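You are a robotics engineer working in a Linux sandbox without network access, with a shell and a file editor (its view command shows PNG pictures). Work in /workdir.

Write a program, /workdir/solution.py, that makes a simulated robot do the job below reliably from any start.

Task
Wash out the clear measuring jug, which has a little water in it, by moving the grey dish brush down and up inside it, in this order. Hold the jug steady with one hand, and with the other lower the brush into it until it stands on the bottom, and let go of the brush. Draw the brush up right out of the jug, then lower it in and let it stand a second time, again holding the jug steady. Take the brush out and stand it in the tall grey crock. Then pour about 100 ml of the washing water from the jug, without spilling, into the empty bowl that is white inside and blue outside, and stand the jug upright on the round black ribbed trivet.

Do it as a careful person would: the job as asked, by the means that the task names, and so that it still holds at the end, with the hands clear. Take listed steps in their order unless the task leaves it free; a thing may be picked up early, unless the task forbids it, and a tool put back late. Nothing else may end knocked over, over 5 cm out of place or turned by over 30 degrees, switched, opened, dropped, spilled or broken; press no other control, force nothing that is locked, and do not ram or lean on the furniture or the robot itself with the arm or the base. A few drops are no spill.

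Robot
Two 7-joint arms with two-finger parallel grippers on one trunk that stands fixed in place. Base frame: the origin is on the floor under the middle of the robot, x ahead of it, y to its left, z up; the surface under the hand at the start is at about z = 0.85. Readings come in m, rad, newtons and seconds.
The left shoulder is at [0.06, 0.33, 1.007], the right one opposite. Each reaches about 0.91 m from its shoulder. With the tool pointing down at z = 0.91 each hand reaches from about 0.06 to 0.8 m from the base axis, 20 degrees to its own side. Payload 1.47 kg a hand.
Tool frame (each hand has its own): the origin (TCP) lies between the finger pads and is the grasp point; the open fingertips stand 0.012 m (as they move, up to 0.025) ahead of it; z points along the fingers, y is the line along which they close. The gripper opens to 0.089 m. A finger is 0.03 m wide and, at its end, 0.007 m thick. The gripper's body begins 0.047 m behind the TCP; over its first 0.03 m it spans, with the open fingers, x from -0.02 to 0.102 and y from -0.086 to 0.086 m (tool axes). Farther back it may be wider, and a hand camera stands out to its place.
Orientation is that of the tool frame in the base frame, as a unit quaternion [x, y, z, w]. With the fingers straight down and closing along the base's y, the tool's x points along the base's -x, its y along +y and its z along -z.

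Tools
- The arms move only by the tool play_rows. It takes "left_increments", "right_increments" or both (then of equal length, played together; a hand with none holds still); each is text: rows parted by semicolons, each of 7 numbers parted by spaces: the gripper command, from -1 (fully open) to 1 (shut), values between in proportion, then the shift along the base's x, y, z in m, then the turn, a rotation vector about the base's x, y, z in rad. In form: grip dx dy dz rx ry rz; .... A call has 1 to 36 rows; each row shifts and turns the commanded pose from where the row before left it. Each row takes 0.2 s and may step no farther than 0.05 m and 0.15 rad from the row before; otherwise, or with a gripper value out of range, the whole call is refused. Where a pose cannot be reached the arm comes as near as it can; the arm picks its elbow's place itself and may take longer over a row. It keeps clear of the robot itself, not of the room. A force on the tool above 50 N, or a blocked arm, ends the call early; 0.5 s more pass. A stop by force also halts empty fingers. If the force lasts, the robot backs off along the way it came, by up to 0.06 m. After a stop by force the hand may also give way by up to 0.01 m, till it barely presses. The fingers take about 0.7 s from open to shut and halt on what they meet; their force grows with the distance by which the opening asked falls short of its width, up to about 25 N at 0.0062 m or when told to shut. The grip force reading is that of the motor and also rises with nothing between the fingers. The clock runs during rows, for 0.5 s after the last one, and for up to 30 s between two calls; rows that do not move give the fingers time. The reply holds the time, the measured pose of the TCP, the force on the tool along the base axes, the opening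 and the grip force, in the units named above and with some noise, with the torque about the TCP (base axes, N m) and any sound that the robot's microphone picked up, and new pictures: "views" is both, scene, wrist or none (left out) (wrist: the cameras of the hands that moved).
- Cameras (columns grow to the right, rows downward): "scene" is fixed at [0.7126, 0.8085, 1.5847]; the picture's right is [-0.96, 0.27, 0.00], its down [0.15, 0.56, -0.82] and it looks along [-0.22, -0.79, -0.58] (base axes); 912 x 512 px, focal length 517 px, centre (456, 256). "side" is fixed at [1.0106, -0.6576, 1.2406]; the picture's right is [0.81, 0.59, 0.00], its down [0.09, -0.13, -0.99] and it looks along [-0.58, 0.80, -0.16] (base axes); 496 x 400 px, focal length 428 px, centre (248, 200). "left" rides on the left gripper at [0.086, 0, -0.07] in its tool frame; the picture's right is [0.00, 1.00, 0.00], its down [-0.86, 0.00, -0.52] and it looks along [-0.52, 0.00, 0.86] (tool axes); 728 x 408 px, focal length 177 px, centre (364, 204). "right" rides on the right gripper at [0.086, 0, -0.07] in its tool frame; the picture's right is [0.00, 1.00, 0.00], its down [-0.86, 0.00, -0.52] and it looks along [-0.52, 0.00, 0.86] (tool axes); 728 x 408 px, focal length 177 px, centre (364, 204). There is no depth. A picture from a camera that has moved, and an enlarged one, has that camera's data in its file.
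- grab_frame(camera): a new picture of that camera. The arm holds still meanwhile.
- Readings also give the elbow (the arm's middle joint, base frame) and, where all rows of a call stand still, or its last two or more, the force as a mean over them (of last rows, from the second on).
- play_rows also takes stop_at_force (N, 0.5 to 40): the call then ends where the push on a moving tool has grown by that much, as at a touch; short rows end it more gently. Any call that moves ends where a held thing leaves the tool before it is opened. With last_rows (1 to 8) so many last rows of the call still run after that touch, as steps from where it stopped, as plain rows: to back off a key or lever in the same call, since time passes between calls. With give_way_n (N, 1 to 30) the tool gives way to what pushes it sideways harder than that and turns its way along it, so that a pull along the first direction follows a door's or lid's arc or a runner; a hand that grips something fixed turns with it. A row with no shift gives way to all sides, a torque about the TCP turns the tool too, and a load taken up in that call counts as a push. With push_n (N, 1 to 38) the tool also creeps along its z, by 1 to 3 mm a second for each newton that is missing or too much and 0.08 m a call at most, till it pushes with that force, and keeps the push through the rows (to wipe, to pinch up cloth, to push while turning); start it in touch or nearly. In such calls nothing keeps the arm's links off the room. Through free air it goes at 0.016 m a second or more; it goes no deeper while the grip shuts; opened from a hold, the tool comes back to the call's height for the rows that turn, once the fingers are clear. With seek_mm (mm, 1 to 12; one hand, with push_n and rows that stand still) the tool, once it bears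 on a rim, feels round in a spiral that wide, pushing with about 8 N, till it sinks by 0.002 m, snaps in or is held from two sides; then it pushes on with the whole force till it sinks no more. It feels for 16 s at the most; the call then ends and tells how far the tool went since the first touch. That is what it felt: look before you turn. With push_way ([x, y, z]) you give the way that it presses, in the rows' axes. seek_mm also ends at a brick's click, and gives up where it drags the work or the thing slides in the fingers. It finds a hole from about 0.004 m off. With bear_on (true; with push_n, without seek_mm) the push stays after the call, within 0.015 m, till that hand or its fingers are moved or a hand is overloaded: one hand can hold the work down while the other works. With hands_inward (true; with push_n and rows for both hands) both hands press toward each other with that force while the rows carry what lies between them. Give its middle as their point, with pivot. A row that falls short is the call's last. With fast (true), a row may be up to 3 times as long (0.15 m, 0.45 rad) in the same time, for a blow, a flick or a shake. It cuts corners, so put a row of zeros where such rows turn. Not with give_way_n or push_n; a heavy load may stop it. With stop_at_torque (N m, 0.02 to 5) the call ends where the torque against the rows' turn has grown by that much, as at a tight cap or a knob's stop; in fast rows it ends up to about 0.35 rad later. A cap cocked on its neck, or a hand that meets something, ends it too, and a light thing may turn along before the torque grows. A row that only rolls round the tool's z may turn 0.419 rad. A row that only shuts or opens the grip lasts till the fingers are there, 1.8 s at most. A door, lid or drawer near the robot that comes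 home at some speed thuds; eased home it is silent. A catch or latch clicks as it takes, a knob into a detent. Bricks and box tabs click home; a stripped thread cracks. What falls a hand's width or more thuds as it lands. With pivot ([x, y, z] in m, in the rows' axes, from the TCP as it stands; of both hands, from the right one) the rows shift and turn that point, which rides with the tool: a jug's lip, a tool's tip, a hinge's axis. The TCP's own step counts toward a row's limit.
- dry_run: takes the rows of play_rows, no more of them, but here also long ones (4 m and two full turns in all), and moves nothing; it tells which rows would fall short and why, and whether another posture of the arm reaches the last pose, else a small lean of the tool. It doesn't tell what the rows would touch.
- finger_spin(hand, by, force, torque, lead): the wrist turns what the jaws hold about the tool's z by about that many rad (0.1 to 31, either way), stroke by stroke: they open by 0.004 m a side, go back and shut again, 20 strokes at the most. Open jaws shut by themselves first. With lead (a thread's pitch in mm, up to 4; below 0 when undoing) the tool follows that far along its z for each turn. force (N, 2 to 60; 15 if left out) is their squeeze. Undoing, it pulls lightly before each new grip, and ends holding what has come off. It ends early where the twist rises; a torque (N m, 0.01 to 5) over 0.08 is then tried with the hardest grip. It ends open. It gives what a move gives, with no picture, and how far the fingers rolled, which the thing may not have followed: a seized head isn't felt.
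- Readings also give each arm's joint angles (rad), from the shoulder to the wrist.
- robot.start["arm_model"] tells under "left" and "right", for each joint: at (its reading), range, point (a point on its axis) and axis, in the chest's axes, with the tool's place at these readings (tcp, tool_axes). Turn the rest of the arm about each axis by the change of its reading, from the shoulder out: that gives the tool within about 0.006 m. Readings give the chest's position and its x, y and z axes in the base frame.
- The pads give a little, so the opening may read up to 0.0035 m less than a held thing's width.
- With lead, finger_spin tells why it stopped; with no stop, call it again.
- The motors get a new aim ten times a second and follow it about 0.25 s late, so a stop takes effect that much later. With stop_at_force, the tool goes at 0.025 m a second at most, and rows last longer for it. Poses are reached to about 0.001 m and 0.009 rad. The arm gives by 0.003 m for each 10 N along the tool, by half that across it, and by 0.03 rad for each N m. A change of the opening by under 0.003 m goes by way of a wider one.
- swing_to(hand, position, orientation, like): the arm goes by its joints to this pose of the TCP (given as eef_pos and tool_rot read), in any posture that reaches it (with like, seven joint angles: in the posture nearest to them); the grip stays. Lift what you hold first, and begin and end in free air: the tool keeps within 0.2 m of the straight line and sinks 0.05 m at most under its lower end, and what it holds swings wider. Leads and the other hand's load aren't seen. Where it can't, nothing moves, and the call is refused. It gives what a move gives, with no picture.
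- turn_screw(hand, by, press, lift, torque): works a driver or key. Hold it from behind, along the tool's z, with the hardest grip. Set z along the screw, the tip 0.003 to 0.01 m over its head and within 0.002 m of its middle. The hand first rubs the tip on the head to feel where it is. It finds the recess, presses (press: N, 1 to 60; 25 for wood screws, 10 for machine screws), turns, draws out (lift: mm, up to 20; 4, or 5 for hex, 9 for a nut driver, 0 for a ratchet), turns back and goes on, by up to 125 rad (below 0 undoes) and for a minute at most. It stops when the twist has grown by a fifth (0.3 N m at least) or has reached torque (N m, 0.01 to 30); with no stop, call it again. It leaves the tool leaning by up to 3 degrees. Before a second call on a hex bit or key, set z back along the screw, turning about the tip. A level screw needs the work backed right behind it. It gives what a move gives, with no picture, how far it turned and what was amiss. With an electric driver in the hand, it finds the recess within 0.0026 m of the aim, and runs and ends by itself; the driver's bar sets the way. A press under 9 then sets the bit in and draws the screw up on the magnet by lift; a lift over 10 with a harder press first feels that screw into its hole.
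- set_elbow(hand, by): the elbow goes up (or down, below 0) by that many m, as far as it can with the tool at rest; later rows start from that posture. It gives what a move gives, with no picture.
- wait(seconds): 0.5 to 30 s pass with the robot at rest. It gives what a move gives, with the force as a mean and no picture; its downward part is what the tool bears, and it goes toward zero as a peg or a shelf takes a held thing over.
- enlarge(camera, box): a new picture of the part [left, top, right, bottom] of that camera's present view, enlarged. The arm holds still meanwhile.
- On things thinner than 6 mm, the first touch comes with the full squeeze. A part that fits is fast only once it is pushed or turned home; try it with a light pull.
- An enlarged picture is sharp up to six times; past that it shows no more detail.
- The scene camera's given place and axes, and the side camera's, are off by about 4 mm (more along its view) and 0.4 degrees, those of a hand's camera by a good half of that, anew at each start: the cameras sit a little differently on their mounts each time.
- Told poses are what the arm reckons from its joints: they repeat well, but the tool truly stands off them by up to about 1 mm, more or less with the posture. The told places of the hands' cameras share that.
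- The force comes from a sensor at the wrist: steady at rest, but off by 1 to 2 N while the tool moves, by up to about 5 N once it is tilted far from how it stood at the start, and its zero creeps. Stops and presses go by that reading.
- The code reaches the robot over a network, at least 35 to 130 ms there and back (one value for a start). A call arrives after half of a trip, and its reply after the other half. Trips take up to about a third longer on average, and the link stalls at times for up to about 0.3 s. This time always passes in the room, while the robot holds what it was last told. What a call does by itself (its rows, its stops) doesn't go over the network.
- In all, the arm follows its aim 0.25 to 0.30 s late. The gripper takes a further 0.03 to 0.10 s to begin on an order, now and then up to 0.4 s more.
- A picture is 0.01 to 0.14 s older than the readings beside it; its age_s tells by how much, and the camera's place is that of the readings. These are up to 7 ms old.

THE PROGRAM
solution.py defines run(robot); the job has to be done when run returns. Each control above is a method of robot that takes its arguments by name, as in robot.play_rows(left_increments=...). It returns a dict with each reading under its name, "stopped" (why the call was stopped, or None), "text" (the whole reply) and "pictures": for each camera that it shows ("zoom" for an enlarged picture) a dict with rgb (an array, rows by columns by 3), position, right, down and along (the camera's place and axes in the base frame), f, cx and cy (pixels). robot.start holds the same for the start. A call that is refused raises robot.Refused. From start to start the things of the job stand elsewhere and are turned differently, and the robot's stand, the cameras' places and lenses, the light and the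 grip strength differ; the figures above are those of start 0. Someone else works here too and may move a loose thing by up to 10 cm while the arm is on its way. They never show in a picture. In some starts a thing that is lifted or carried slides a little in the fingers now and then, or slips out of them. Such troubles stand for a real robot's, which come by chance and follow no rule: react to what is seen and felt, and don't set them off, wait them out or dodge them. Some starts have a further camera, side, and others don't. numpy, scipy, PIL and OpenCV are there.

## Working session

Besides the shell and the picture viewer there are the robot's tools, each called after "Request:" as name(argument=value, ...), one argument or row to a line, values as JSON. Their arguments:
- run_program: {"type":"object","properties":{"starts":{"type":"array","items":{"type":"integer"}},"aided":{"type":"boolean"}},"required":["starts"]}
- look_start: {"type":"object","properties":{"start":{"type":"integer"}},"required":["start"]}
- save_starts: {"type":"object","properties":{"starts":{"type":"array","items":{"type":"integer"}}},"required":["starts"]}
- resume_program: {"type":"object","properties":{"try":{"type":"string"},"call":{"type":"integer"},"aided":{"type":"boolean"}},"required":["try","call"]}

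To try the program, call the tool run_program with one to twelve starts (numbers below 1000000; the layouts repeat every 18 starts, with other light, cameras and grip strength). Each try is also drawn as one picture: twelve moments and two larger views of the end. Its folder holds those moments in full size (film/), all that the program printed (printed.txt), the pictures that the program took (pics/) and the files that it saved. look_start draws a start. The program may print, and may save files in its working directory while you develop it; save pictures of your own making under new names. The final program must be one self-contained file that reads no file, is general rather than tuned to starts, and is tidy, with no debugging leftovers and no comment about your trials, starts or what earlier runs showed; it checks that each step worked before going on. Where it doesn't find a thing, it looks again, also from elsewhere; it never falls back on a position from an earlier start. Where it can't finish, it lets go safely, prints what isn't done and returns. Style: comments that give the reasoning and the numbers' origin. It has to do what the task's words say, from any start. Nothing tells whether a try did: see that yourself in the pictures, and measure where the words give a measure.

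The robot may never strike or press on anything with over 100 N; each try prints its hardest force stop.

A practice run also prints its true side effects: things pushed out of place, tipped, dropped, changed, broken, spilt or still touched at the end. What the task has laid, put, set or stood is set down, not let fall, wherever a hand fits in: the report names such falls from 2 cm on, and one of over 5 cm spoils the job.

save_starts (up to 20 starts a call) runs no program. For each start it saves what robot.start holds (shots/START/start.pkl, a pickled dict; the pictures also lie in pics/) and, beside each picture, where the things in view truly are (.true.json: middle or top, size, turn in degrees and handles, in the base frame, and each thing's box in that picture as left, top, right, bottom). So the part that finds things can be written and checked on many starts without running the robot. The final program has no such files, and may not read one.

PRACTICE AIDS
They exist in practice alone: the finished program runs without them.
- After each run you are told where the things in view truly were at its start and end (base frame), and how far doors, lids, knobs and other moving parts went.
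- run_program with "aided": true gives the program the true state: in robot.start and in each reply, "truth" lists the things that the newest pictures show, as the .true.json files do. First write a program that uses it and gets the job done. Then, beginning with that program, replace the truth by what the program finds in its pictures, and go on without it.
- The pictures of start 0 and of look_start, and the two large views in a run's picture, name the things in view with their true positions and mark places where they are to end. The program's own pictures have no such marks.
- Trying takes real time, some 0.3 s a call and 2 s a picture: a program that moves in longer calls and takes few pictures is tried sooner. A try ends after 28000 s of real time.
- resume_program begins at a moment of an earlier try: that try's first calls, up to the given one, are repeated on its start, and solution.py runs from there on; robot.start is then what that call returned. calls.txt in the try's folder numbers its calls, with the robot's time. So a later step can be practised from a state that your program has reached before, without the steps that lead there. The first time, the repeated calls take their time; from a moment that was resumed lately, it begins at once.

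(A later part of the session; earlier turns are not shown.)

```bash
cd /workdir; ls; wc -l src/*; cat dev/mk.sh; cat src/0_head.py
```

```text
__pycache__
dev
pics
runs
shots
solution.py
src
start0
view
  117 src/0_head.py
  151 src/1_things.py
  115 src/2_arm.py
  333 src/3_hand.py
  612 src/4_eyes.py
  521 src/5_job.py
 1849 total
#!/bin/sh
cd /workdir; cat src/[0-9]*.py dev/log.py > solution.py
"""Wash the measuring jug with the dish brush, pour 100 ml off and stand the jug on the trivet.

The things are found by matching their outlines to the edges in the pictures, and are looked at
again from close by before each grasp and each placing. Every move is chosen from many
candidates by playing it through on a model of the arms. Lengths are in m, angles in rad, and a
pose is a 4 x 4 matrix in the base frame.
"""
import itertools
from collections import namedtuple
from contextlib import suppress
from copy import copy
from functools import lru_cache

import cv2
import numpy as np
from scipy.linalg import block_diag
from scipy.spatial.transform import Rotation

X, Y, Z = np.eye(3)
DEG = np.pi / 180
TABLE = 0.85


class Trouble(Exception):
    """A step did not work; the message says what is amiss."""


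class NoWay(Trouble):
    """None of the moves that were considered is within reach and clear of the things."""


# ---------------------------------------------------------------------------------------------
# Poses
# ---------------------------------------------------------------------------------------------

def norm(v):
    return np.linalg.norm(v, axis=-1)


def unit(v):
    return v / (norm(v)[..., None] + 1e-12)


def heading(angle):
    return np.stack([np.cos(angle), np.sin(angle), 0 * angle], -1)


def bearing(v):
    return np.arctan2(v[1], v[0])


def wrap(angle):
    return (angle + np.pi) % (2 * np.pi) - np.pi


def shift(v):
    v = np.asarray(v, float)
    pose = np.tile(np.eye(4), v.shape[:-1] + (1, 1))
    pose[..., :3, 3] = v
    return pose


def turn(rotation_vector):
    pose = shift(np.zeros_like(rotation_vector))
    pose[..., :3, :3] = Rotation.from_rotvec(rotation_vector).as_matrix()
    return pose


def standing(xy, yaw=0.0, z=TABLE):
    return shift([xy[0], xy[1], z]) @ turn(Z * yaw)


def upright(pose):
    return standing(place(pose), bearing(pose[:3, 0]))


def tool_pose(position, along, closing):
    pose = shift(position)
    pose[:3, :3] = np.column_stack([np.cross(closing, along), closing, along])
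    return pose


def place(pose):
    return pose[..., :3, 3]


def inverse(pose):
    return np.linalg.inv(pose)


def carry(pose, points):
    """Points (n, 3) given in the frame of one pose or of many, in the base frame."""
    return points @ pose[..., :3, :3].swapaxes(-1, -2) + pose[..., None, :3, 3]


def difference(a, b):
    """The shift and the rotation vector, in base axes, that lead from pose a to pose b."""
    rotation = b[..., :3, :3] @ a[..., :3, :3].swapaxes(-1, -2)
    return place(b) - place(a), Rotation.from_matrix(rotation).as_rotvec()


def between(a, b, stride, swing):
    """Poses on the straight way from a (left out) to b, at most stride m and swing rad apart."""
    move, rotation = difference(a, b)
    count = int(np.ceil(max(norm(move).max() / stride, norm(rotation).max() / swing, 1)))
    poses = []
    for part in np.arange(1, count + 1) / count:
        pose = turn(rotation * part) @ a
        pose[..., :3, 3] = place(a) + move * part
        poses.append(pose)
    return poses


def circle(radius, z, count):
    return heading(np.arange(count) * 2 * np.pi / count) * radius + Z * z
```

```bash
cd /workdir; cat src/1_things.py src/2_arm.py
```

```text
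# ---------------------------------------------------------------------------------------------
# The things' shapes, measured on enlarged pictures. A thing's frame has its origin on the
# counter under its middle and z up; x points to the jug's handle and to the brush's head.
# ---------------------------------------------------------------------------------------------

JUG_HEIGHT, JUG_RIM, JUG_FOOT = 0.145, 0.060, 0.0495
JUG_LIP = np.array([-0.072, 0, JUG_HEIGHT])
HANDLE_REACH = 0.095
CROCK_HEIGHT, CROCK_RIM = 0.160, 0.060
BOWL_HEIGHT, BOWL_RIM = 0.068, 0.074
# The inside of the bowl: heights, and the radii there.
BOWL_WALL = ((0.008, 0.0106, 0.0168, 0.023, 0.0284, 0.036), (0.028, 0.0332, 0.0414, 0.0485, 0.0532, 0.0583))
TRIVET_HEIGHT, TRIVET_RIM = 0.018, 0.089

# The hollows that the brush stands in: height and inner radius of the floor, then of the rim.
HOLLOWS = {"jug": (0.0045, 0.049, JUG_HEIGHT, 0.0585),
           "crock": (0.008, 0.052, CROCK_HEIGHT, 0.054)}

# Upright cylinders that hold each standing thing: x in its frame, radius, height.
COLUMNS = {
    "jug": [(0, JUG_RIM, JUG_HEIGHT), (-0.055, 0.017, JUG_HEIGHT), (0.07, 0.013, 0.137),
            (0.088, 0.013, 0.137)],
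    "crock": [(0, CROCK_RIM, CROCK_HEIGHT)],
    "bowl": [(0, BOWL_RIM, BOWL_HEIGHT)],
    "trivet": [(0, TRIVET_RIM, TRIVET_HEIGHT)]}

# Sections of the brush's handle: x, height of the middle, half width, half thickness.
BRUSH_SECTIONS = np.array([
    (-0.115, 0.0065, 0.011, 0.007), (-0.09, 0.008, 0.0125, 0.0075), (-0.06, 0.011, 0.0125, 0.008),
    (-0.03, 0.016, 0.0115, 0.0075), (0, 0.023, 0.009, 0.0065), (0.03, 0.029, 0.008, 0.0055),
    (0.06, 0.032, 0.009, 0.005), (0.08, 0.0315, 0.01, 0.005)])
BRUSH_HEAD = shift([0.096, 0, 0.028]) @ turn(Y * -12 * DEG)
HEAD_RADIUS, BRISTLE_RADIUS, BRISTLE_LENGTH = 0.021, 0.025, 0.024
BRUSH_HOLE = np.array([-0.1135, 0, 0.0065])
# As near to the brush's middle as leaves the 0.03 m wide fingers clear of the crock's rim.
BRUSH_GRIP = -0.078


def brush_section(x):
    return [np.interp(x, BRUSH_SECTIONS[:, 0], BRUSH_SECTIONS[:, k]) for k in (1, 2, 3)]


def brush_spine(x):
    return np.stack([x, 0 * x, brush_section(x)[0]], -1)


def brush_skin():
    """Points on the surface of the head with its bristles, and of the handle."""
    head = carry(BRUSH_HEAD, np.vstack([circle(HEAD_RADIUS, 0.005, 16),
                                        circle(BRISTLE_RADIUS, -BRISTLE_LENGTH, 16)]))
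    rings = []
    for x in np.arange(-0.12, 0.08, 0.003):
        z, width, thickness = brush_section(x)
        rings.append(circle(1, 0, 12)[:, [2, 0, 1]] * [0, width, thickness] + [x, 0, z])
    return head, np.vstack(rings)


HEAD_SKIN, HANDLE_SKIN = brush_skin()

# Balls (x, y, z, radius) round the things that are carried.
LOAD_BALLS = {
    "brush": np.vstack([np.c_[brush_spine(np.arange(-0.113, 0.08, 0.022)), np.full(9, 0.014)],
                        [0.098, 0, 0.018, 0.03]]),
    "jug": np.vstack([np.c_[circle(r - 0.012, z, 8), np.full(8, 0.016)]
                      for r, z in ((JUG_FOOT, 0.012), (JUG_RIM, 0.133))]
                     + [[0, 0, 0.07, 0.058], [*JUG_LIP, 0.003]]
                     + [[HANDLE_REACH - 0.003, 0, z, 0.013] for z in (0.037, 0.122)])}

# The brush as it hangs: the middle of the head at the origin, the grip straight above it, and
# its back towards +x.
HEAD_MIDDLE, GRIP_POINT = HEAD_SKIN.mean(0), brush_spine(np.array(BRUSH_GRIP))
HANGING = inverse(tool_pose(HEAD_MIDDLE, unit(GRIP_POINT - HEAD_MIDDLE), Y))


@lru_cache
def leaning_brush(hollow, roll):
    """The brush at rest in a hollow, leaning towards +x with its back rolled away from that side:
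    the head on the floor and at the far wall, the handle at the near rim, each with 2 mm of air,
    so that it has nowhere to fall when it is let go."""
    floor, low_radius, top, top_radius = HOLLOWS[hollow]

    def room(points):
        radius = np.interp(points[:, 2], [floor, top], [low_radius, top_radius]) - 0.002
        return np.sqrt(np.maximum(radius ** 2 - points[:, 1] ** 2, 0))

    for lean in np.arange(45, 0, -0.5) * DEG:
        pose = turn(Y * lean) @ turn(Z * roll) @ HANGING
        pose[2, 3] += floor + 0.002 - carry(pose, HEAD_SKIN)[:, 2].min()
        head = carry(pose, HEAD_SKIN)
        pose[0, 3] -= (head[:, 0] + room(head)).min()
        handle = carry(pose, HANDLE_SKIN)
        if (room(handle) > handle[:, 0])[handle[:, 2] < top].all():
            break
    return pose


def lying_brush(roll):
    """The brush rolled over on the counter, pitched so that its middle lies as low as it can."""
    poses = turn(np.outer(np.arange(-20, 20, 0.5) * DEG, Y)) @ turn(X * roll)
    poses[:, 2, 3] = -carry(poses, np.vstack([HEAD_SKIN, HANDLE_SKIN]))[..., 2].min(1)
    return poses[carry(poses, brush_spine(np.zeros(1)))[:, 0, 2].argmin()]


def brush_grasp(brush, slant, roll):
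    """The tool on the brush's handle, slanted towards the head, with the camera on the tail's
    side. It goes as deep as leaves the pads' lowest corner 1.5 mm above the counter."""
    pose = (brush @ shift(GRIP_POINT) @ turn(X * roll)
            @ tool_pose(np.zeros(3), X * np.sin(slant) - Z * np.cos(slant), Y))
    corners = np.array(list(itertools.product((-0.015, 0.015), (-0.035, 0.035), [fingertip(0.02)])))
    lack = TABLE + 0.0015 - carry(pose, corners)[:, 2].min()
    return backed(pose, max(0.01, lack / max(-pose[2, 2], 0.1)))


def handle_grasp(pitch, side=1):
    """The tool in the jug's frame, pointing at the jug and down by pitch, with the pads on the
    edges of the handle. With side 1 the camera is on top and looks into the jug."""
    along = -X * np.cos(pitch) - Z * np.sin(pitch)
    # A steep hand has to take the handle higher up, or its body would sit on the bend.
    steep = np.clip((pitch - 45 * DEG) / (45 * DEG), 0, 1)
    middle = np.array([HANDLE_REACH - 0.003 * steep, 0, 0.1 + 0.015 * steep])
    return tool_pose(middle - along * 0.006, along, Y * side)


def rim_grasp(where, lean, side):
    """The tool in the jug's frame, pinching the wall from above and leaning along the rim."""
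    along = Y * np.sin(lean) - Z * np.cos(lean)
    taper = np.arctan2(JUG_RIM - JUG_FOOT, JUG_HEIGHT)
    return (turn(Z * where) @ shift([JUG_RIM - 0.002, 0, JUG_HEIGHT]) @ turn(Y * taper)
            @ tool_pose(-Z * 0.009 - along * 0.008, along, X * side))


def backed(pose, distance):
    return pose @ shift(-Z * distance)


def raised(pose, height):
    return shift(Z * height) @ pose


def pouring(bowl, side, tilt):
    """The jug tilted over the bowl from that side. The lip stays 0.015 m short of the bowl's
    middle, where the stream lands, and as low as leaves the jug's foot 0.09 m above the counter."""
    height = np.interp(tilt / DEG, [0, 30, 60, 70, 80], [0.26, 0.23, 0.148, 0.122, 0.1])
    return standing(place(bowl), side) @ shift([0.015, 0, height]) @ turn(Y * -tilt) @ shift(-JUG_LIP)


def tilt_that_leaves(ml):
    """The jug's measured capacity when tilted. At 86 degrees its wall is level and it runs dry."""
    return np.interp(ml, [0, 20, 50, 84, 100, 120], [86, 82, 78, 74, 71, 68]) * DEG


# ---------------------------------------------------------------------------------------------
# Model of an arm
# ---------------------------------------------------------------------------------------------

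FULL_GAP = 0.089

# Balls that cover the links as the pictures show them: the number of the joint that carries
# the ball, its place from the shoulder with all joints at zero (arm straight up), its radius.
LINK_BALLS = np.array([
    (1, 0, 0, -0.18, 0.065), (1, 0, 0, -0.09, 0.065), (1, 0, 0, 0, 0.068),
    (2, 0, 0.065, 0, 0.06), (2, 0, 0.05, 0.09, 0.06), (2, 0, 0, 0.16, 0.06),
    (3, 0.02, 0, 0.23, 0.06), (3, 0.052, 0, 0.293, 0.06),
    (4, 0.052, 0.07, 0.293, 0.058), (4, 0, 0.045, 0.35, 0.058), (4, -0.025, 0, 0.41, 0.055),
    (5, -0.025, 0, 0.49, 0.055), (5, -0.025, -0.04, 0.56, 0.05), (5, -0.025, -0.055, 0.63, 0.048),
    (6, -0.025, 0, 0.636, 0.05), (6, -0.101, 0, 0.63, 0.052), (6, -0.101, 0, 0.68, 0.047),
    (7, -0.101, 0, 0.725, 0.052)])


def fingertip(gap):
    """How far the fingertips stand ahead of the TCP: they swing on links of 0.055 m, from the
    0.012 m given for the open hand to 0.025 m."""
    return np.sqrt(0.055 ** 2 - (gap / 2 - 0.009) ** 2) - 0.030


def hand_balls(gap):
    """Balls (x, y, z, radius) in the tool frame round the gripper at this opening."""
    tip, half = fingertip(gap), gap / 2
    balls = [(0.086, 0, -0.072, 0.022), (0.055, 0, -0.1, 0.018), (-0.04, 0, -0.095, 0.03)]
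    for side in (-1, 1):
        balls += [(0, side * 0.018, -0.12, 0.042), (0, side * 0.022, -0.08, 0.036),
                  (0, side * (half + 0.022), tip - 0.064, 0.022),
                  (0, side * (half + 0.006), tip - 0.032, 0.016)]
        balls += [(x, side * (half + 0.003), tip - 0.008, 0.009) for x in (-0.008, 0.008)]
    return np.array(balls)


def hand_hulls(gap):
    """The corners of fingers, knuckles, body and camera: closer than the balls, for what they
    hide in the pictures."""
    tip, half = fingertip(gap), gap / 2
    finger = [(half, tip + 0.002), (half + 0.01, tip + 0.002), (half, tip - 0.042),
              (half + 0.022, tip - 0.042)]
    knuckle = [(half + 0.004, tip - 0.036), (half + 0.02, tip - 0.036), (half + 0.04, tip - 0.055),
               (half + 0.04, tip - 0.07), (0.045, -0.1), (0.012, -0.08)]
    hulls = [[(x, side * y, z) for y, z in part for x in (-0.017, 0.017)]
             for part in (finger, knuckle) for side in (-1, 1)]
    hulls.append([(x, side * y, z) for y, z in ((0.03, -0.05), (0.055, -0.08), (0.055, -0.17))
                  for x in (-0.039, 0.039) for side in (-1, 1)])
    hulls.append(list(itertools.product((0.06, 0.105), (-0.02, 0.02), (-0.1, -0.055))))
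    return [np.array(hull) for hull in hulls]


class Arm:
    """Kinematics from robot.start["arm_model"], for many postures at once."""

    def __init__(self, model, chest):
        self.low, self.high = np.array(model["range"]).T
        # The arm is stretched at 0.4 rad of the elbow; the controller does not bend it further.
        self.low[3] = 0.55
        self.points = np.array(model["point"]) + chest
        self.axes = unit(np.array(model["axis"]))
        self.tool = shift(np.array(model["tcp"]) + chest)
        self.tool[:3, :3] = Rotation.from_matrix(np.array(model["tool_axes"]).T).as_matrix()
        _, self.tool, self.points, self.axes = self.links(-np.array(model["at"]))
        self.shoulder = self.points[0]

    def links(self, q):
        """How each link has moved from its zero, the tool's pose, the joints' places and axes."""
        moved, frames = np.eye(4), []
        for angle, point, axis in zip(np.moveaxis(q, -1, 0), self.points, self.axes):
            twist = np.zeros((4, 4))
            twist[:3, :3] = np.cross(np.eye(3), axis)
            twist[:3, 3] = np.cross(point, axis)
            angle = np.asarray(angle)[..., None, None]
            moved = moved @ (np.eye(4) + np.sin(angle) * twist
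                             + (1 - np.cos(angle)) * (twist @ twist))
            frames.append(moved)
        frames = np.stack(frames, -3)
        points = np.einsum("...kij,kj->...ki", frames[..., :3, :3], self.points) + place(frames)
        axes = np.einsum("...kij,kj->...ki", frames[..., :3, :3], self.axes)
        return frames, moved @ self.tool, points, axes

    def step(self, q, goal, damping=1e-5):
        """The least change of the joints that leads to the goal, which is how the robot itself
        follows rows, and the distance that was left."""
        _, tool, points, axes = self.links(q)
        r = goal[..., :3, :3] @ tool[..., :3, :3].swapaxes(-1, -2)
        sine = (r[..., [2, 0, 1], [1, 2, 0]] - r[..., [1, 2, 0], [2, 0, 1]]) / 2
        angle = np.arctan2(norm(sine), (np.einsum("...ii", r) - 1) / 2)
        error = np.concatenate([place(goal) - place(tool), unit(sine) * angle[..., None]], -1)
        rates = np.concatenate([np.cross(axes, place(tool)[..., None, :] - points), axes], -1)
        square = rates.swapaxes(-1, -2) @ rates + damping * np.eye(6)
        return (rates @ np.linalg.solve(square, error[..., None]))[..., 0], norm(error)

    def solve(self, q, goal):
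        """Postures that reach the goals from the guesses q, and which of them are usable."""
        for damping in np.geomspace(0.05, 1e-5, 18):
            change, error = self.step(q, goal, damping)
            q = q + change / np.maximum(1, norm(change))[..., None]
        middle = (self.low + self.high) / 2
        q = middle + wrap(q - middle)
        return q, (error < 0.002) & (self.slack(q) > 0)

    def slack(self, q):
        """How far the joint nearest to its end stands from it."""
        return np.minimum(q - self.low, self.high - q).min(-1)

    def link_balls(self, q):
        """The middles of the links' balls, and the tool's pose."""
        frames, tool, _, _ = self.links(q)
        frames = frames[..., LINK_BALLS[:, 0].astype(int) - 1, :, :]
        at_zero = LINK_BALLS[:, 1:4] + self.shoulder
        return np.einsum("...kij,kj->...ki", frames[..., :3, :3], at_zero) + place(frames), tool
```

```bash
cd /workdir; cat src/3_hand.py
```

```text
# ---------------------------------------------------------------------------------------------
# Planning and moving
# ---------------------------------------------------------------------------------------------

# The longest shift and turn of a row (the robot allows 0.05 m and 0.15 rad).
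BRISK, STEADY, GENTLE, CREEPING = (0.04, 0.13), (0.028, 0.09), (0.01, 0.05), (0.0025, 0.02)
POURING = (0.01, 0.02)
THINNEST = {"brush": 0.009, "jug": 0.0012}
Plan = namedtuple("Plan", "way first last cost")   # first and last are postures
IS_FINGER = hand_balls(0)[:, 3] < 0.017


def distances(a, b):
    """Between each of the points a (..., n, 3) and each of the points b (..., m, 3)."""
    square = ((a * a).sum(-1)[..., None] + (b * b).sum(-1)[..., None, :]
              - 2 * a @ b.swapaxes(-1, -2))
    return np.sqrt(np.maximum(square, 0))


def tool_balls(tool, gap, load, hold):
    """The middles and radii of the balls round the gripper and, if it has one, round its load."""
    own, more = hand_balls(gap), LOAD_BALLS.get(load, np.zeros((0, 4)))
    middles = np.concatenate([carry(tool, own[:, :3]), carry(tool @ hold, more[:, :3])], -2)
    return middles, np.r_[own[:, 3], more[:, 3]]


class Hand:
    """One arm with its gripper: its readings, the choice of its moves, and the moves."""

    def __init__(self, robot, name, readings, things):
        self.robot, self.name, self.readings, self.things = robot, name, readings, things
        self.arm = Arm(readings["arm_model"][name], np.array(readings["chest position"]))
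        self.side = np.sign(self.arm.shoulder[1])
        self.other = None
        self.command = -1.0
        self.load = None        # the name of the thing that is carried
        self.hold = np.eye(4)   # its pose in the tool frame
        self.way_out = None     # where it backs off to from among the things
        self.random = np.random.default_rng(0)

    @property
    def pose(self):
        pose = shift(self.readings[self.name + "_eef_pos"])
        pose[:3, :3] = Rotation.from_quat(self.readings[self.name + "_tool_rot"]).as_matrix()
        return pose

    @property
    def q(self):
        return np.array(self.readings[self.name + "_joint angles"])

    @property
    def gap(self):
        return self.readings[self.name + "_finger_gap"]

    def balls(self):
        """The middles and radii of the balls round the whole arm as it stands."""
        middles, radii = tool_balls(self.pose, self.gap, self.load, self.hold)
        return np.vstack([self.arm.link_balls(self.q)[0], middles]), np.r_[LINK_BALLS[:, 4], radii]

    def hulls(self):
        """Clouds of points whose hulls make up the arm as it stands."""
        globe = np.vstack([circle(np.cos(a), np.sin(a), 10) for a in np.linspace(-1.3, 1.3, 6)])
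        links = zip(self.arm.link_balls(self.q)[0], LINK_BALLS[:, 4])
        return ([middle + globe * radius for middle, radius in links]
                + [carry(self.pose, hull) for hull in hand_hulls(self.gap)])

    def clearances(self, middles, load, near):
        """How far points are from each obstacle."""
        x, y, z = np.moveaxis(middles, -1, 0)
        # Things that are no part of the job are not searched for. Those among the job's things
        # are low (dishes, cutlery, a tray); tall ones (tins, cartons) stand behind them.
        back = max(pose[0, 3] for pose in self.things.values()) + 0.13 if self.things else 0
        gaps = {"counter": z - TABLE - (0 if "counter" in near else 0.06),
                "back": np.maximum(back - x, z - TABLE - 0.22),
                "pole": np.hypot(x + 0.1, y) - 0.06}
        for name, pose in self.things.items():
            if name in (load, self.load, self.other.load):
                continue
            if name == "brush":
                balls = LOAD_BALLS[name]
                gaps[name] = (distances(middles, carry(pose, balls[:, :3])) - balls[:, 3]).min(-1)
                continue
            gaps[name] = np.inf
            for offset, radius, height in COLUMNS[name]:
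                foot = carry(pose, X[None] * offset)[0]
                out, up = np.hypot(x - foot[0], y - foot[1]) - radius, z - foot[2] - height
                gap = np.where((out > 0) & (up > 0), np.hypot(out, up), np.maximum(out, up))
                gaps[name] = np.minimum(gaps[name], gap)
        others, radii = self.other.balls()
        # Where the other arm is, is known to 1 mm: it needs less of a margin.
        gaps["other arm"] = (distances(middles, others) - radii).min(-1) + 0.007
        return gaps

    def spare(self, middles, radii, load, near=(), touching=None):
        """The room that balls have beyond their safety margin; below 0 they are too close. The
        things named in near get no margin, and the balls marked as touching may meet them."""
        least = np.inf
        for name, gap in self.clearances(middles, load, near).items():
            if name in near:
                # Room towards what the hand works on is scarce by nature: it counts fourfold.
                gap = np.where(touching, np.inf, 4 * (gap - radii))
            else:
                gap = gap - radii - 0.012
            least = np.minimum(least, gap.min(-1))
        return least

    def tool_spare(self, tool, gap, load, hold, near=()):
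        middles, radii = tool_balls(tool, gap, load, hold)
        touching = np.r_[IS_FINGER, np.ones(len(radii) - len(IS_FINGER), bool)]
        return self.spare(middles, radii, load, near, touching)

    def arm_spare(self, q, load, hold):
        """The same for the links, and for the wrist, hand and load towards their own arm."""
        middles, tool = self.arm.link_balls(q)
        radii = LINK_BALLS[:, 4]
        ends, sizes = tool_balls(tool, FULL_GAP, load, hold)
        ends = np.concatenate([middles[..., 13:, :], ends[..., sizes > 0.01, :]], -2)
        gaps = (distances(ends, middles[..., :12, :]) - radii[:12]
                - np.r_[radii[13:], sizes[sizes > 0.01]][:, None])
        own = np.minimum(gaps[..., :7].min((-1, -2)), 3 * gaps[..., 5:, 7:].min((-1, -2)))
        return np.minimum(own, self.spare(middles[..., 5:, :], radii[5:] + 0.01, load))

    def plans(self, ways, costs, gaps, near, switch=np.inf, start=None):
        """Those of the ways (lists of tool poses, joined by straight lines) that the arm can
        follow, each in its best posture, the best first. gaps gives the opening on the way to each
        pose. At the pose numbered switch the hand lets its load go, or takes up the first thing in
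        near. start is the only posture to try."""
        ways, costs = np.array(ways), np.array(costs, float)
        holds, later = np.tile(self.hold, (len(ways), 1, 1)), None
        if not self.load and switch < len(gaps):
            holds, later = inverse(ways[:, switch]) @ self.things[near[0]], near[0]
        loads = [self.load if k <= switch else later for k in range(len(gaps))]
        for k in range(start is not None, len(gaps)):
            clear = self.tool_spare(ways[:, k], gaps[k], loads[k], holds, near) > 0
            ways, costs, holds = ways[clear], costs[clear], holds[clear]
        if not len(ways):
            return []
        path = [(0, ways[:, 0])] if start is None else []
        for k in range(1, len(gaps)):
            path += [(k, poses) for poses in between(ways[:, k - 1], ways[:, k], 0.04, 0.16)]
        spare = np.min([self.tool_spare(poses, gaps[k], loads[k], holds, near)
                        for k, poses in path], 0)
        which = np.flatnonzero(spare > 0)
        if start is None:
            which = np.repeat(which, int(np.clip(2000 // max(len(which), 1), 5, 120)))
            q, usable = self.arm.solve(self.guesses(len(which)), ways[which, 0])
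            q, which = q[usable], which[usable]
        else:
            q = np.tile(start, (len(which), 1))
        first, spare = q, spare[which]
        slack, effort = np.full(len(q), np.inf), np.zeros(len(q))
        for k, poses in path:
            if not len(q):
                return []
            change = self.arm.step(q, poses[which])[0]
            rest, error = self.arm.step(q + change, poses[which])
            q = q + change + rest
            effort = effort + norm(change) ** 2
            slack = np.minimum(slack, self.arm.slack(q))
            spare = np.minimum(spare, self.arm_spare(q, loads[k], holds[which]))
            # A big change of the joints for one small step marks a singular posture.
            good = (spare > 0) & (slack > 0.04) & (error < 0.04) & (norm(change) < 0.75)
            q, first, which, spare, slack, effort = (
                a[good] for a in (q, first, which, spare, slack, effort))
        # An arm that is twisted about its long links is hard to get on from.
        total = (costs[which] + 2 * np.exp(-spare / 0.015) + 2 * np.exp(-slack / 0.2)
                 + 0.25 * effort + 0.12 * norm(first - self.q) + 0.04 * norm(first[:, [2, 4]]) ** 2)
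        order = np.argsort(total)
        order = order[np.sort(np.unique(which[order], return_index=True)[1])]
        return [Plan(ways[which[k]], first[k], q[k], total[k]) for k in order]

    def begin(self, ways, costs, gaps, near, switch=np.inf, sequel=lambda plan: 0):
        """Go to the first pose of the best way, and return that way. One that begins close by
        is reached in a straight line, which also keeps the jug upright; else the arm takes the
        posture that suits the way best. sequel gives the cost of what has to follow a plan."""
        def ranked(plans):
            rated = ((plan.cost + sequel(plan), plan) for plan in plans[:25])
            usable = itertools.islice((pair for pair in rated if pair[0] < np.inf), 4)
            return [plan for _, plan in sorted(usable, key=lambda pair: pair[0])]

        def from_here(ways, costs):
            return self.plans([[self.pose, *way] for way in ways], costs, [self.gap, *gaps],
                              near, switch + 1, self.q) if len(ways) else []

        ways = np.array(ways)
        move, rotation = difference(self.pose, ways[:, 0])
        close = (norm(move) < 0.13) & (norm(rotation) < 0.7) & (costs < np.min(costs) + 2)
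        close |= self.load == "jug"
        for plan in ranked(from_here(ways[close], (costs + 0.5 * norm(rotation))[close])):
            self.move((plan.way[1], STEADY))
            return plan.way[1:]
        for plan in ranked(self.plans(ways, costs, gaps, near, switch)):
            with suppress(NoWay):
                self.travel(self.route(plan.first))
                if abs(self.q - plan.first).max() < 0.12 or from_here([plan.way], [0]):
                    return plan.way
        raise NoWay(f"the {self.name} hand cannot get to the {near[0]}")

    def after(self, plan, gap):
        """A stand-in for this hand as it would be at the end of a plan."""
        twin = copy(self)
        twin.readings = {
            self.name + "_eef_pos": place(plan.way[-1]), self.name + "_finger_gap": gap,
            self.name + "_tool_rot": Rotation.from_matrix(plan.way[-1, :3, :3]).as_quat(),
            self.name + "_joint angles": plan.last}
        return twin

    def guesses(self, count):
        """Postures to solve from: some like the present one, the others with the elbow up."""
        q = self.random.uniform([-2, -1.3, -1.3, 0.9, -2.5, -0.5, -3],
                                [2, 0.7, 1.3, 2.4, 2.5, 2.4, 3], (count, 7))
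        q[::4] = self.q + self.random.normal(0, 0.3, q[::4].shape)
        return q

    def route(self, goal):
        """Postures between which the arm can go straight by its joints, ending with the goal."""
        start = self.q

        def spare(q):
            tool = self.arm.links(q)[1]
            room = np.minimum(self.tool_spare(tool, self.gap, self.load, self.hold),
                              self.arm_spare(q, self.load, self.hold))
            if self.load == "jug":
                room = np.where((tool @ self.hold)[..., 2, 2] > np.cos(15 * DEG), room, -1)
            return room

        def clear(a, b, count):
            q = a[:, None] + (b - a)[:, None] * np.linspace(0, 1, count)[:, None]
            # The way keeps 0.02 m more than the margin, except close to ends that have less.
            need = np.minimum(0.02, np.minimum(ends[0] + 0.05 * norm(q - start),
                                               ends[1] + 0.05 * norm(q - goal)))
            return (spare(q) > need).all(1)

        ends = spare(np.array([start, goal])) - 0.004
        if clear(start[None], goal[None], 60)[0]:
            return [goal]
        for spread, parts in itertools.product((0.3, 0.6, 1.0, 1.5), ([0.5], [0.1, 0.9])):
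            vias = (start + (goal - start) * np.array(parts)[:, None]
                    + self.random.normal(0, spread, (250, len(parts), 7)))
            vias = np.clip(vias, self.arm.low + 0.15, self.arm.high - 0.15)
            routes = np.concatenate([np.tile(start, (250, 1, 1)), vias,
                                     np.tile(goal, (250, 1, 1))], 1)
            routes = routes[np.argsort(norm(np.diff(routes, axis=1)).sum(1))]
            for count, keep in ((8, 250), (50, 20)):
                routes = routes[:keep]
                for k in range(len(parts) + 1):
                    routes = routes[clear(routes[:, k], routes[:, k + 1], count)]
            if len(routes):
                return list(routes[0, 1:])
        raise NoWay(f"the {self.name} arm is hemmed in")

    def travel(self, todo):
        while todo:
            tools = self.arm.links(np.linspace(self.q, todo[0], 15))[1]
            line = np.linspace(place(tools[0]), place(tools[-1]), 15)
            # swing_to takes the straight way by the joints only while the tool keeps within
            # 0.2 m of the straight line and sinks less than 0.05 m: longer ways are halved.
            if (norm(place(tools) - line).max() > 0.14
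                    or tools[:, 2, 3].min() < line[:, 2].min() - 0.03):
                todo.insert(0, (self.q + todo[0]) / 2)
                continue
            q = todo.pop(0)
            self.call("swing_to", hand=self.name, position=place(tools[-1]).tolist(), like=q.tolist(),
                      orientation=Rotation.from_matrix(tools[-1, :3, :3]).as_quat().tolist())
            if todo and abs(self.q - q).max() > 0.3:
                raise NoWay(f"the {self.name} arm did not take the posture asked for")

    def call(self, control, **arguments):
        try:
            self.readings.update(getattr(self.robot, control)(**arguments))
        except self.robot.Refused as refusal:
            raise NoWay(f"{control} was refused: {refusal}") from None
        if self.load:
            self.things[self.load] = self.pose @ self.hold
            if self.gap < THINNEST[self.load]:
                name, self.load = self.load, None
                raise Trouble(f"the {name} slipped out of the {self.name} hand")
        if self.readings["stopped"]:
            raise Trouble(self.readings["stopped"])

    def play(self, rows, **options):
        for k in range(0, len(rows), 36):
            text = "; ".join(" ".join(f"{value:.5f}" for value in (self.command, *row))
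                             for row in rows[k:k + 36])
            self.call("play_rows", **{self.name + "_increments": text}, **options)

    def move(self, *legs, **options):
        """Go in straight lines; each leg is a pose and a pace."""
        poses = [self.pose]
        for goal, pace in legs:
            poses += between(poses[-1], goal, *pace)
        rows = [np.concatenate(difference(a, b)) for a, b in zip(poses, poses[1:])]
        if np.abs(rows).sum() > 0.003:
            self.play(rows, **options)
        move, rotation = difference(self.pose, poses[-1])
        if norm(move) > 0.008 or norm(rotation) > 0.05:
            raise Trouble(f"the {self.name} hand fell short of its goal")

    def feel_way_to(self, goal):
        """Move slowly and stop at the first touch: a thing may have been moved into the way."""
        self.move((goal, GENTLE), stop_at_force=4)

    def touch_down(self, depth):
        """Lower the load by at most that much; tells whether it came to stand on something.
        2.5 N is just above the error of the force reading while the tool moves."""
        try:
            self.move((raised(self.pose, -depth), CREEPING), stop_at_force=2.5)
        except Trouble as stop:
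            if "as much as was asked" in str(stop):
                return True
            raise
        return False

    def set_gap(self, gap):
        command, self.command = self.command, 1 - 2 * gap / FULL_GAP
        if command != self.command or abs(self.gap - gap) > 0.005:
            self.play(np.zeros((2, 6)))

    def grip(self, name):
        """Shut the fingers. All that they are to take is between 0.003 and 0.025 m thick."""
        self.set_gap(0)
        if not THINNEST[name] < self.gap < 0.03:
            raise Trouble(f"the {self.name} hand missed the {name}")

    def take(self, name):
        self.grip(name)
        self.load, self.hold = name, inverse(self.pose) @ self.things[name]

    def let_go(self, gap):
        self.load = None
        self.set_gap(gap)
```

```bash
cd /workdir; sed -n 1,330p src/4_eyes.py
```

```text
# ---------------------------------------------------------------------------------------------
# Seeing
# ---------------------------------------------------------------------------------------------

CELL = 0.0025   # of the maps that are searched: about one pixel of the plain pictures
WORKSPACE = np.array([[0.12, -0.6], [1.05, 0.72]])   # as far as the arms reach over the counter
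IN_SIGHT = 0.4  # the least part of an outline by which a thing is judged
WATER_HEIGHT, WATER_RADIUS = 0.021, 0.0485
# The side camera is not always there, and looks too flat over the counter to place things.
CAMERAS = ("scene", "left", "right")
# The errors given for their mounts: shifts along, then turns about, right, down and along.
MOUNT_ERRORS = np.outer([1, 0.6, 0.6], [0.004, 0.004, 0.012, 0.4 * DEG, 0.4 * DEG, 0.4 * DEG])


def edge_field(image, valid, by_hue):
    """The direction of the edge at each pixel as (cos 2a, sin 2a), so that light on dark and dark
    on light count alike. Its length nears 1 where the edge stands out from the grain, however
    faint it is, and random texture averages to 0. The brush is as bright as the counter and only
    a little bluer, so with by_hue a change of hue counts sixfold."""
    image = np.log(image.astype(np.float32) + 20)
    if by_hue:
        image += 5 * (image - image.mean(2, keepdims=True))
    image = cv2.GaussianBlur(image, (0, 0), 0.8)
    dx, dy = cv2.Scharr(image, -1, 1, 0), cv2.Scharr(image, -1, 0, 1)
    xx, yy, xy = (dx * dx).sum(2), (dy * dy).sum(2), (dx * dy).sum(2)
    energy = xx + yy + 1e-9
    # Only narrow ridges of the slope count, which leaves out soft shadows.
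    sharp = cv2.morphologyEx(np.sqrt(energy), cv2.MORPH_TOPHAT, np.ones((5, 5))) ** 2
    grain = np.median(energy[valid]) + 0.01 if valid.any() else 1
    strength = np.float32(valid * sharp / (sharp + grain))
    return np.dstack([yy - xx, -2 * xy]) * (strength / energy)[..., None]


def doubled(direction):
    x, y = np.moveaxis(unit(direction), -1, 0)
    return np.stack([x * x - y * y, 2 * x * y], -1)


def sample(image, pixels):
    return cv2.remap(image, pixels.astype(np.float32), None, cv2.INTER_LINEAR)


def levers(points, normals, frame):
    """How far points move along their normals for small shifts and turns of a frame."""
    return np.c_[normals @ frame[:3, :3], np.cross(points - place(frame), normals) @ frame[:3, :3]]


class View:
    """A picture with its camera, whose pose has the picture's right, down and along as axes."""

    def __init__(self, camera, picture, eyes):
        self.camera, self.rgb, self.f = camera, picture["rgb"], picture["f"]
        self.slot = np.arange(6) + 6 * CAMERAS.index(camera)
        self.centre = np.array([picture["cx"], picture["cy"]]) - 0.5
        self.open = np.ones(self.rgb.shape[:2], np.float32)
        self.fields = {}
        self.aim(eyes)

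    def aim(self, eyes):
        self.pose = eyes.carrier(self.camera) @ eyes.mounts[self.camera]
        self.eye, self.axes = place(self.pose), self.pose[:3, :3]
        self.covariance = eyes.covariance[np.ix_(self.slot, self.slot)]

    def depth(self, points):
        return (points - self.eye) @ self.axes[:, 2]

    def pixels(self, points):
        local = (points - self.eye) @ self.axes
        return self.centre + self.f * local[..., :2] / np.maximum(local[..., 2:], 1e-3)

    def pixel_size(self, point):
        return max(self.depth(point), 0.05) / self.f

    def error(self, point):
        """How far beside a point this camera may see it. The arms add 1 mm to their mounts'."""
        effect = levers(point, np.cross(np.eye(3), unit(point - self.eye)), self.pose)
        return np.sqrt(np.trace(effect @ self.covariance @ effect.T) / 2 + 0.001 ** 2)

    def block(self, cloud):
        """Mark what lies behind the hull of these points as hidden."""
        cloud = cloud[self.depth(cloud) > 0.005]
        if len(cloud) > 2:
            cv2.fillConvexPoly(self.open, cv2.convexHull(self.pixels(cloud).astype(np.int32)), 0)

    def shown(self, points):
        return sample(self.open, self.pixels(points)[None])[0] > 0.99

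    def outline(self, shape, pose):
        return shape(carry(inverse(pose), self.eye[None])[0])

    def sight(self, shape, pose):
        """The part of an outline that is in sight."""
        return self.shown(carry(pose, self.outline(shape, pose)[:, :3])).mean()

    def field(self, blur, by_hue):
        if (blur, by_hue) not in self.fields:
            self.fields[blur, by_hue] = (
                cv2.GaussianBlur(self.field(0, by_hue), (0, 0), blur) * blur ** 0.5 if blur
                else edge_field(self.rgb, self.open > 0, by_hue))
        return self.fields[blur, by_hue]

    def match(self, shape, poses, blur):
        """For each of several like poses, how well each point of the outline lies on edges that
        are blurred by that many m: 1 at best, 0 by chance."""
        points, tangents = np.hsplit(self.outline(shape, poses[0]), 2)
        pixels = self.pixels(carry(poses, points))
        directions = doubled(self.pixels(carry(poses, points + 0.001 * tangents)) - pixels)
        octave = np.log2(blur / self.pixel_size(carry(poses[0], points).mean(0)))
        field = self.field(2 ** int(np.clip(round(octave), 0, 4)),
                           shape in (brush_outline, tail_outline))
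        return (sample(field, pixels) * directions).sum(-1)

    def colours(self, points):
        """The logarithms of red, green and blue at those of the points that are in sight."""
        return np.log(sample(self.rgb, self.pixels(points)[None])[0] + 5.0)[self.shown(points)]


# A shape is a function that gives a thing's outline (points with their tangents, in the thing's
# frame) as it is seen from a camera at the place "eye" in that frame.

def loop(points):
    return np.c_[points, unit(np.roll(points, -1, 0) - np.roll(points, 1, 0))]


def ring(radius, z, count=60):
    return loop(circle(radius, z, count))


def flanks(spine, width, thickness, eye):
    """Both edges of a bar that runs in the x-z plane, with elliptic sections of these half axes."""
    tangent = unit(np.gradient(spine, axis=0))
    a = Y * np.reshape(width, (-1, 1))
    b = np.cross(tangent, Y) * np.reshape(thickness, (-1, 1))
    across = np.cross(tangent, spine - eye)
    share = unit(np.c_[(a * across).sum(1), (b * across).sum(1)])
    edges = [spine + side * (a * share[:, :1] + b * share[:, 1:]) for side in (-1, 1)]
    return np.vstack([np.c_[edge, unit(np.gradient(edge, axis=0))] for edge in edges])


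def sides(foot, rim, height, eye):
    radius = np.linspace(foot, rim, 16)
    return flanks(np.linspace(0.005, height - 0.005, 16)[:, None] * Z, radius, radius, eye)


def jug_rim():
    """The spout is drawn out of the round rim over about 25 degrees to each side."""
    angle = np.linspace(-np.pi, np.pi, 72, endpoint=False)
    spout = (-JUG_LIP[0] - JUG_RIM) * np.exp(-((np.pi - abs(angle)) / (16 * DEG)) ** 2)
    return loop(heading(angle) * (JUG_RIM - 0.0007 + spout)[:, None] + Z * (JUG_HEIGHT - 0.0005))


def jug_handle(eye):
    bend = np.linspace(0, np.pi / 2, 7)
    x = np.r_[np.linspace(0.062, 0.078, 5), 0.081 + 0.0145 * np.sin(bend),
              np.linspace(0.0955, 0.094, 16)]
    z = np.r_[np.full(5, 0.1325), 0.118 + 0.0145 * np.cos(bend), np.linspace(0.113, 0.033, 16)]
    return flanks(np.c_[x, 0 * x, z], 0.011, 0.0045, eye)


def jug_body(eye):
    return np.vstack([ring(WATER_RADIUS, WATER_HEIGHT), ring(JUG_RIM - 0.0007, JUG_HEIGHT),
                      sides(JUG_FOOT, JUG_RIM, JUG_HEIGHT, eye)])


def jug_marks(eye):
    return np.vstack([jug_rim(), jug_handle(eye)])


def jug_outline(eye, level=WATER_HEIGHT):
    return np.vstack([ring(WATER_RADIUS, level), jug_marks(eye),
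                      sides(JUG_FOOT, JUG_RIM, JUG_HEIGHT, eye)])


def drained_jug_outline(eye):
    return jug_outline(eye, 0.006)


def crock_outline(eye):
    foot = ring(CROCK_RIM - 0.003, 0.002, 40)
    return np.vstack([ring(CROCK_RIM, CROCK_HEIGHT - 0.002),
                      ring(CROCK_RIM - 0.006, CROCK_HEIGHT - 0.001, 30),
                      sides(CROCK_RIM - 0.002, CROCK_RIM, CROCK_HEIGHT, eye),
                      foot[foot[:, :2] @ eye[:2] > CROCK_RIM ** 2]])


def brush_head(eye):
    """The edge of the 0.006 m thick disc that stands out, and the bristles that face the eye."""
    towards, out = unit(carry(inverse(BRUSH_HEAD), eye[None])[0]), circle(1, 0, 28)
    facing = out @ towards
    edge = out * HEAD_RADIUS - Z * 0.003 * np.tanh(8 * facing * towards[2])[:, None]
    edge = loop(carry(BRUSH_HEAD, edge))
    roots = carry(BRUSH_HEAD, 0.9 * HEAD_RADIUS * out)
    tips = carry(BRUSH_HEAD, BRISTLE_RADIUS * out - Z * BRISTLE_LENGTH)
    bristles = np.c_[0.3 * roots + 0.7 * tips, unit(tips - roots)]
    return np.vstack([edge[edge[:, 0] > 0.079], bristles[facing > 0]])


def brush_outline(eye):
    x = np.linspace(BRUSH_HOLE[0], 0.072, 30)
    _, width, thickness = brush_section(x)
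    # The tail is half an ellipsoid round the hole.
    half_axes = np.array([0.0115, width[0], thickness[0]])
    towards = unit((eye - BRUSH_HOLE) / half_axes)
    facing = tool_pose(np.zeros(3), towards, unit(np.cross(towards, [1, 0.01, 0.2])))
    tail = loop(carry(facing, circle(1, 0, 24)) * half_axes + BRUSH_HOLE)
    hole = loop(circle(0.0039, np.sign(towards[2]) * thickness[0], 12) + BRUSH_HOLE)
    return np.vstack([flanks(brush_spine(x), width, thickness, eye),
                      tail[tail[:, 0] < x[0] + 0.002], hole, brush_head(eye)])


def tail_outline(eye):
    """What stands out of the crock."""
    outline = brush_outline(eye)
    return outline[outline[:, 0] < -0.04]


def bowl_outline(eye):
    return ring(BOWL_RIM - 0.001, BOWL_HEIGHT - 0.001)


def trivet_outline(eye):
    return np.vstack([ring(TRIVET_RIM, TRIVET_HEIGHT - 0.003),
                      ring(TRIVET_RIM - 0.009, TRIVET_HEIGHT, 30)])


def disc(radius, z):
    return np.vstack([circle(radius * part, z, 24) for part in (0.25, 0.5, 0.75, 1)])


# How each thing looks. patterns: the nearly level parts of its outline, by which it is searched
# for. least: the match that it has to reach, about half of that of a clear picture. inside: where
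# its tint is taken. tints: the bounds of its brightness, redness and blueness (see tint_fits).
Looks = namedtuple("Looks", "shape patterns least inside tints")
LOOKS = {
    "jug": Looks(jug_outline, [ring(WATER_RADIUS, WATER_HEIGHT, 120), ring(JUG_RIM, JUG_HEIGHT, 120)],
                 0.2, disc(0.04, WATER_HEIGHT), [(-0.6, 0.05), (-0.12, -0.01), (-0.06, 0.07)]),
    "crock": Looks(crock_outline, [ring(CROCK_RIM - 0.001, CROCK_HEIGHT, 120)],
                   0.33, disc(0.055, CROCK_HEIGHT), [(-1.1, 0.5), (-0.03, 0.08), (-0.1, 0.05)]),
    "bowl": Looks(bowl_outline, [ring(BOWL_RIM - 0.001, BOWL_HEIGHT, 120)],
                  0.45, disc(0.06, BOWL_HEIGHT), [(-0.7, 0.4), (-0.06, 0.12), (-0.17, 0.02)]),
    "trivet": Looks(trivet_outline, [ring(TRIVET_RIM, TRIVET_HEIGHT - 0.003, 120)],
                    0.38, disc(0.08, TRIVET_HEIGHT), [(-1.6, -0.35), (-0.07, 0.07), (-0.06, 0.1)]),
    "brush": Looks(brush_outline, [brush_outline(Z)], 0.25, brush_spine(np.linspace(-0.1, 0.1, 40)),
                   [(-0.8, 0.3), (-0.06, 0.05), (0.008, 0.14)])}


def tint_fits(name, views, pose):
    """Whether at least half of the pictures show the thing's tint there. The tint is its
    brightness, redness and blueness as logarithms of the ratio to the counter beside it, so that
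    the light and the camera's colour cast cancel. The brush needs counter on both of its sides."""
    inside, (low, high) = LOOKS[name].inside, np.transpose(LOOKS[name].tints)
    across = 0.024 * np.cross(pose[2, :3], X)
    besides = [inside + across, inside - across] if name == "brush" else [disc(0.22, 0)[24:]]
    votes = []
    for view in views:
        own, *others = (view.colours(carry(pose, points)) for points in (inside, *besides))
        if min(map(len, (own, *others))) < 8:
            continue
        votes.append(True)
        for other in others:
            # The counter is the greyer half of what lies beside the thing.
            colourful = np.ptp(other, axis=1)
            red, green, blue = own.mean(0) - np.median(other[colourful <= np.median(colourful)], 0)
            tint = green, red - green, blue - green
            votes[-1] &= ((low < tint) & (tint < high)).all()
    return 2 * sum(votes) >= len(votes) > 0


def around(pose, reach):
    return place(pose)[:2] + np.array([[-reach], [reach]])


def candidates(name, patterns, views, box, count):
    """The likeliest poses of a thing on the counter within a box. Each picture is laid flat on
    the plane of each pattern, where the pattern has the same shape wherever the thing stands."""
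    reach, middle = int(0.135 / CELL), np.r_[box.mean(0), TABLE]
    xs, ys = (np.arange(low - reach * CELL, high + reach * CELL, CELL) for low, high in box.T)
    grid = np.dstack([*np.meshgrid(xs, ys), np.zeros((len(ys), len(xs)))])
    yaws = np.arange(0, 360, 4) * DEG if name == "brush" else [0.0]
    votes = np.zeros((len(yaws), len(ys) - 2 * reach, len(xs) - 2 * reach), np.float32)
    for view, pattern in itertools.product(views, patterns):
        pixels = view.pixels(grid + Z * (TABLE + pattern[:, 2].mean()))
        shrink = CELL / view.pixel_size(middle)
        flat = sample(cv2.GaussianBlur(view.rgb, (0, 0), min(0.3 * shrink, 2)), pixels)
        valid = cv2.erode(sample(view.open, pixels), np.ones((5, 5))) > 0.99
        if not valid.any():
            continue
        field = edge_field(flat, valid, name == "brush")
        if name == "brush":
            # It is grey on grey. Without this, any long edge of wood or metal would outvote it.
            colour = np.log(cv2.blur(flat, (3, 3)) + np.float32(5))
            colour -= np.median(colour[valid], 0)
            strange = (np.ptp(colour, axis=2) > 0.25) | (abs(colour[..., 1]) > 1)
            field[cv2.dilate(np.uint8(strange & valid), np.ones((7, 7))) > 0] = 0
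        field = cv2.GaussianBlur(field, (0, 0), 0.7)
        # Each camera's votes are spread by its error, so that those of several cameras meet.
        spread = np.ones([3 + 2 * int(view.error(middle) / CELL)] * 2)
        for k, yaw in enumerate(yaws):
            spin = turn(Z * yaw)[:2, :3].T
            column, row = np.round(pattern[:, :3] @ spin / CELL).astype(int).T
            wide, high = abs(column).max(), abs(row).max()
            kernel = np.zeros((2 * high + 1, 2 * wide + 1, 2), np.float32)
            np.add.at(kernel, (row + high, column + wide), doubled(pattern[:, 3:] @ spin))
            part = field[reach - high:high - reach, reach - wide:wide - reach]
            vote = cv2.matchTemplate(part, kernel / len(pattern), cv2.TM_CCORR)
            votes[k] += cv2.dilate(vote, spread) + 0.1 * vote
    best, grid, poses = votes.max(0), grid[reach:-reach, reach:-reach], []
    for _ in range(count):
        row, column = np.unravel_index(best.argmax(), best.shape)
        poses.append(standing(grid[row, column], yaws[votes[:, row, column].argmax()]))
        best[norm(grid - grid[row, column]) < 0.04] = -np.inf
    return poses


class Guess:
    """A thing's pose with the doubt about it: three shifts along, and three turns about, the
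    axes of pivot, which is a pose in the thing's frame."""

    def __init__(self, pose, doubt, pivot=np.eye(4)):
        self.pose, self.doubt, self.pivot = pose, np.array(doubt, float), pivot

    def poses(self, draws):
        change = draws * self.doubt
        return (self.pose @ self.pivot @ shift(change[..., :3]) @ turn(change[..., 3:])
                @ inverse(self.pivot))

    def fit(self, views, shape, finest=0.0004):
        """The pose in which the outline matches the pictures best. Random poses are drawn ever
        closer round the best ones, on edges that are blurred ever less."""
        random, free = np.random.default_rng(0), np.count_nonzero(self.doubt)
```

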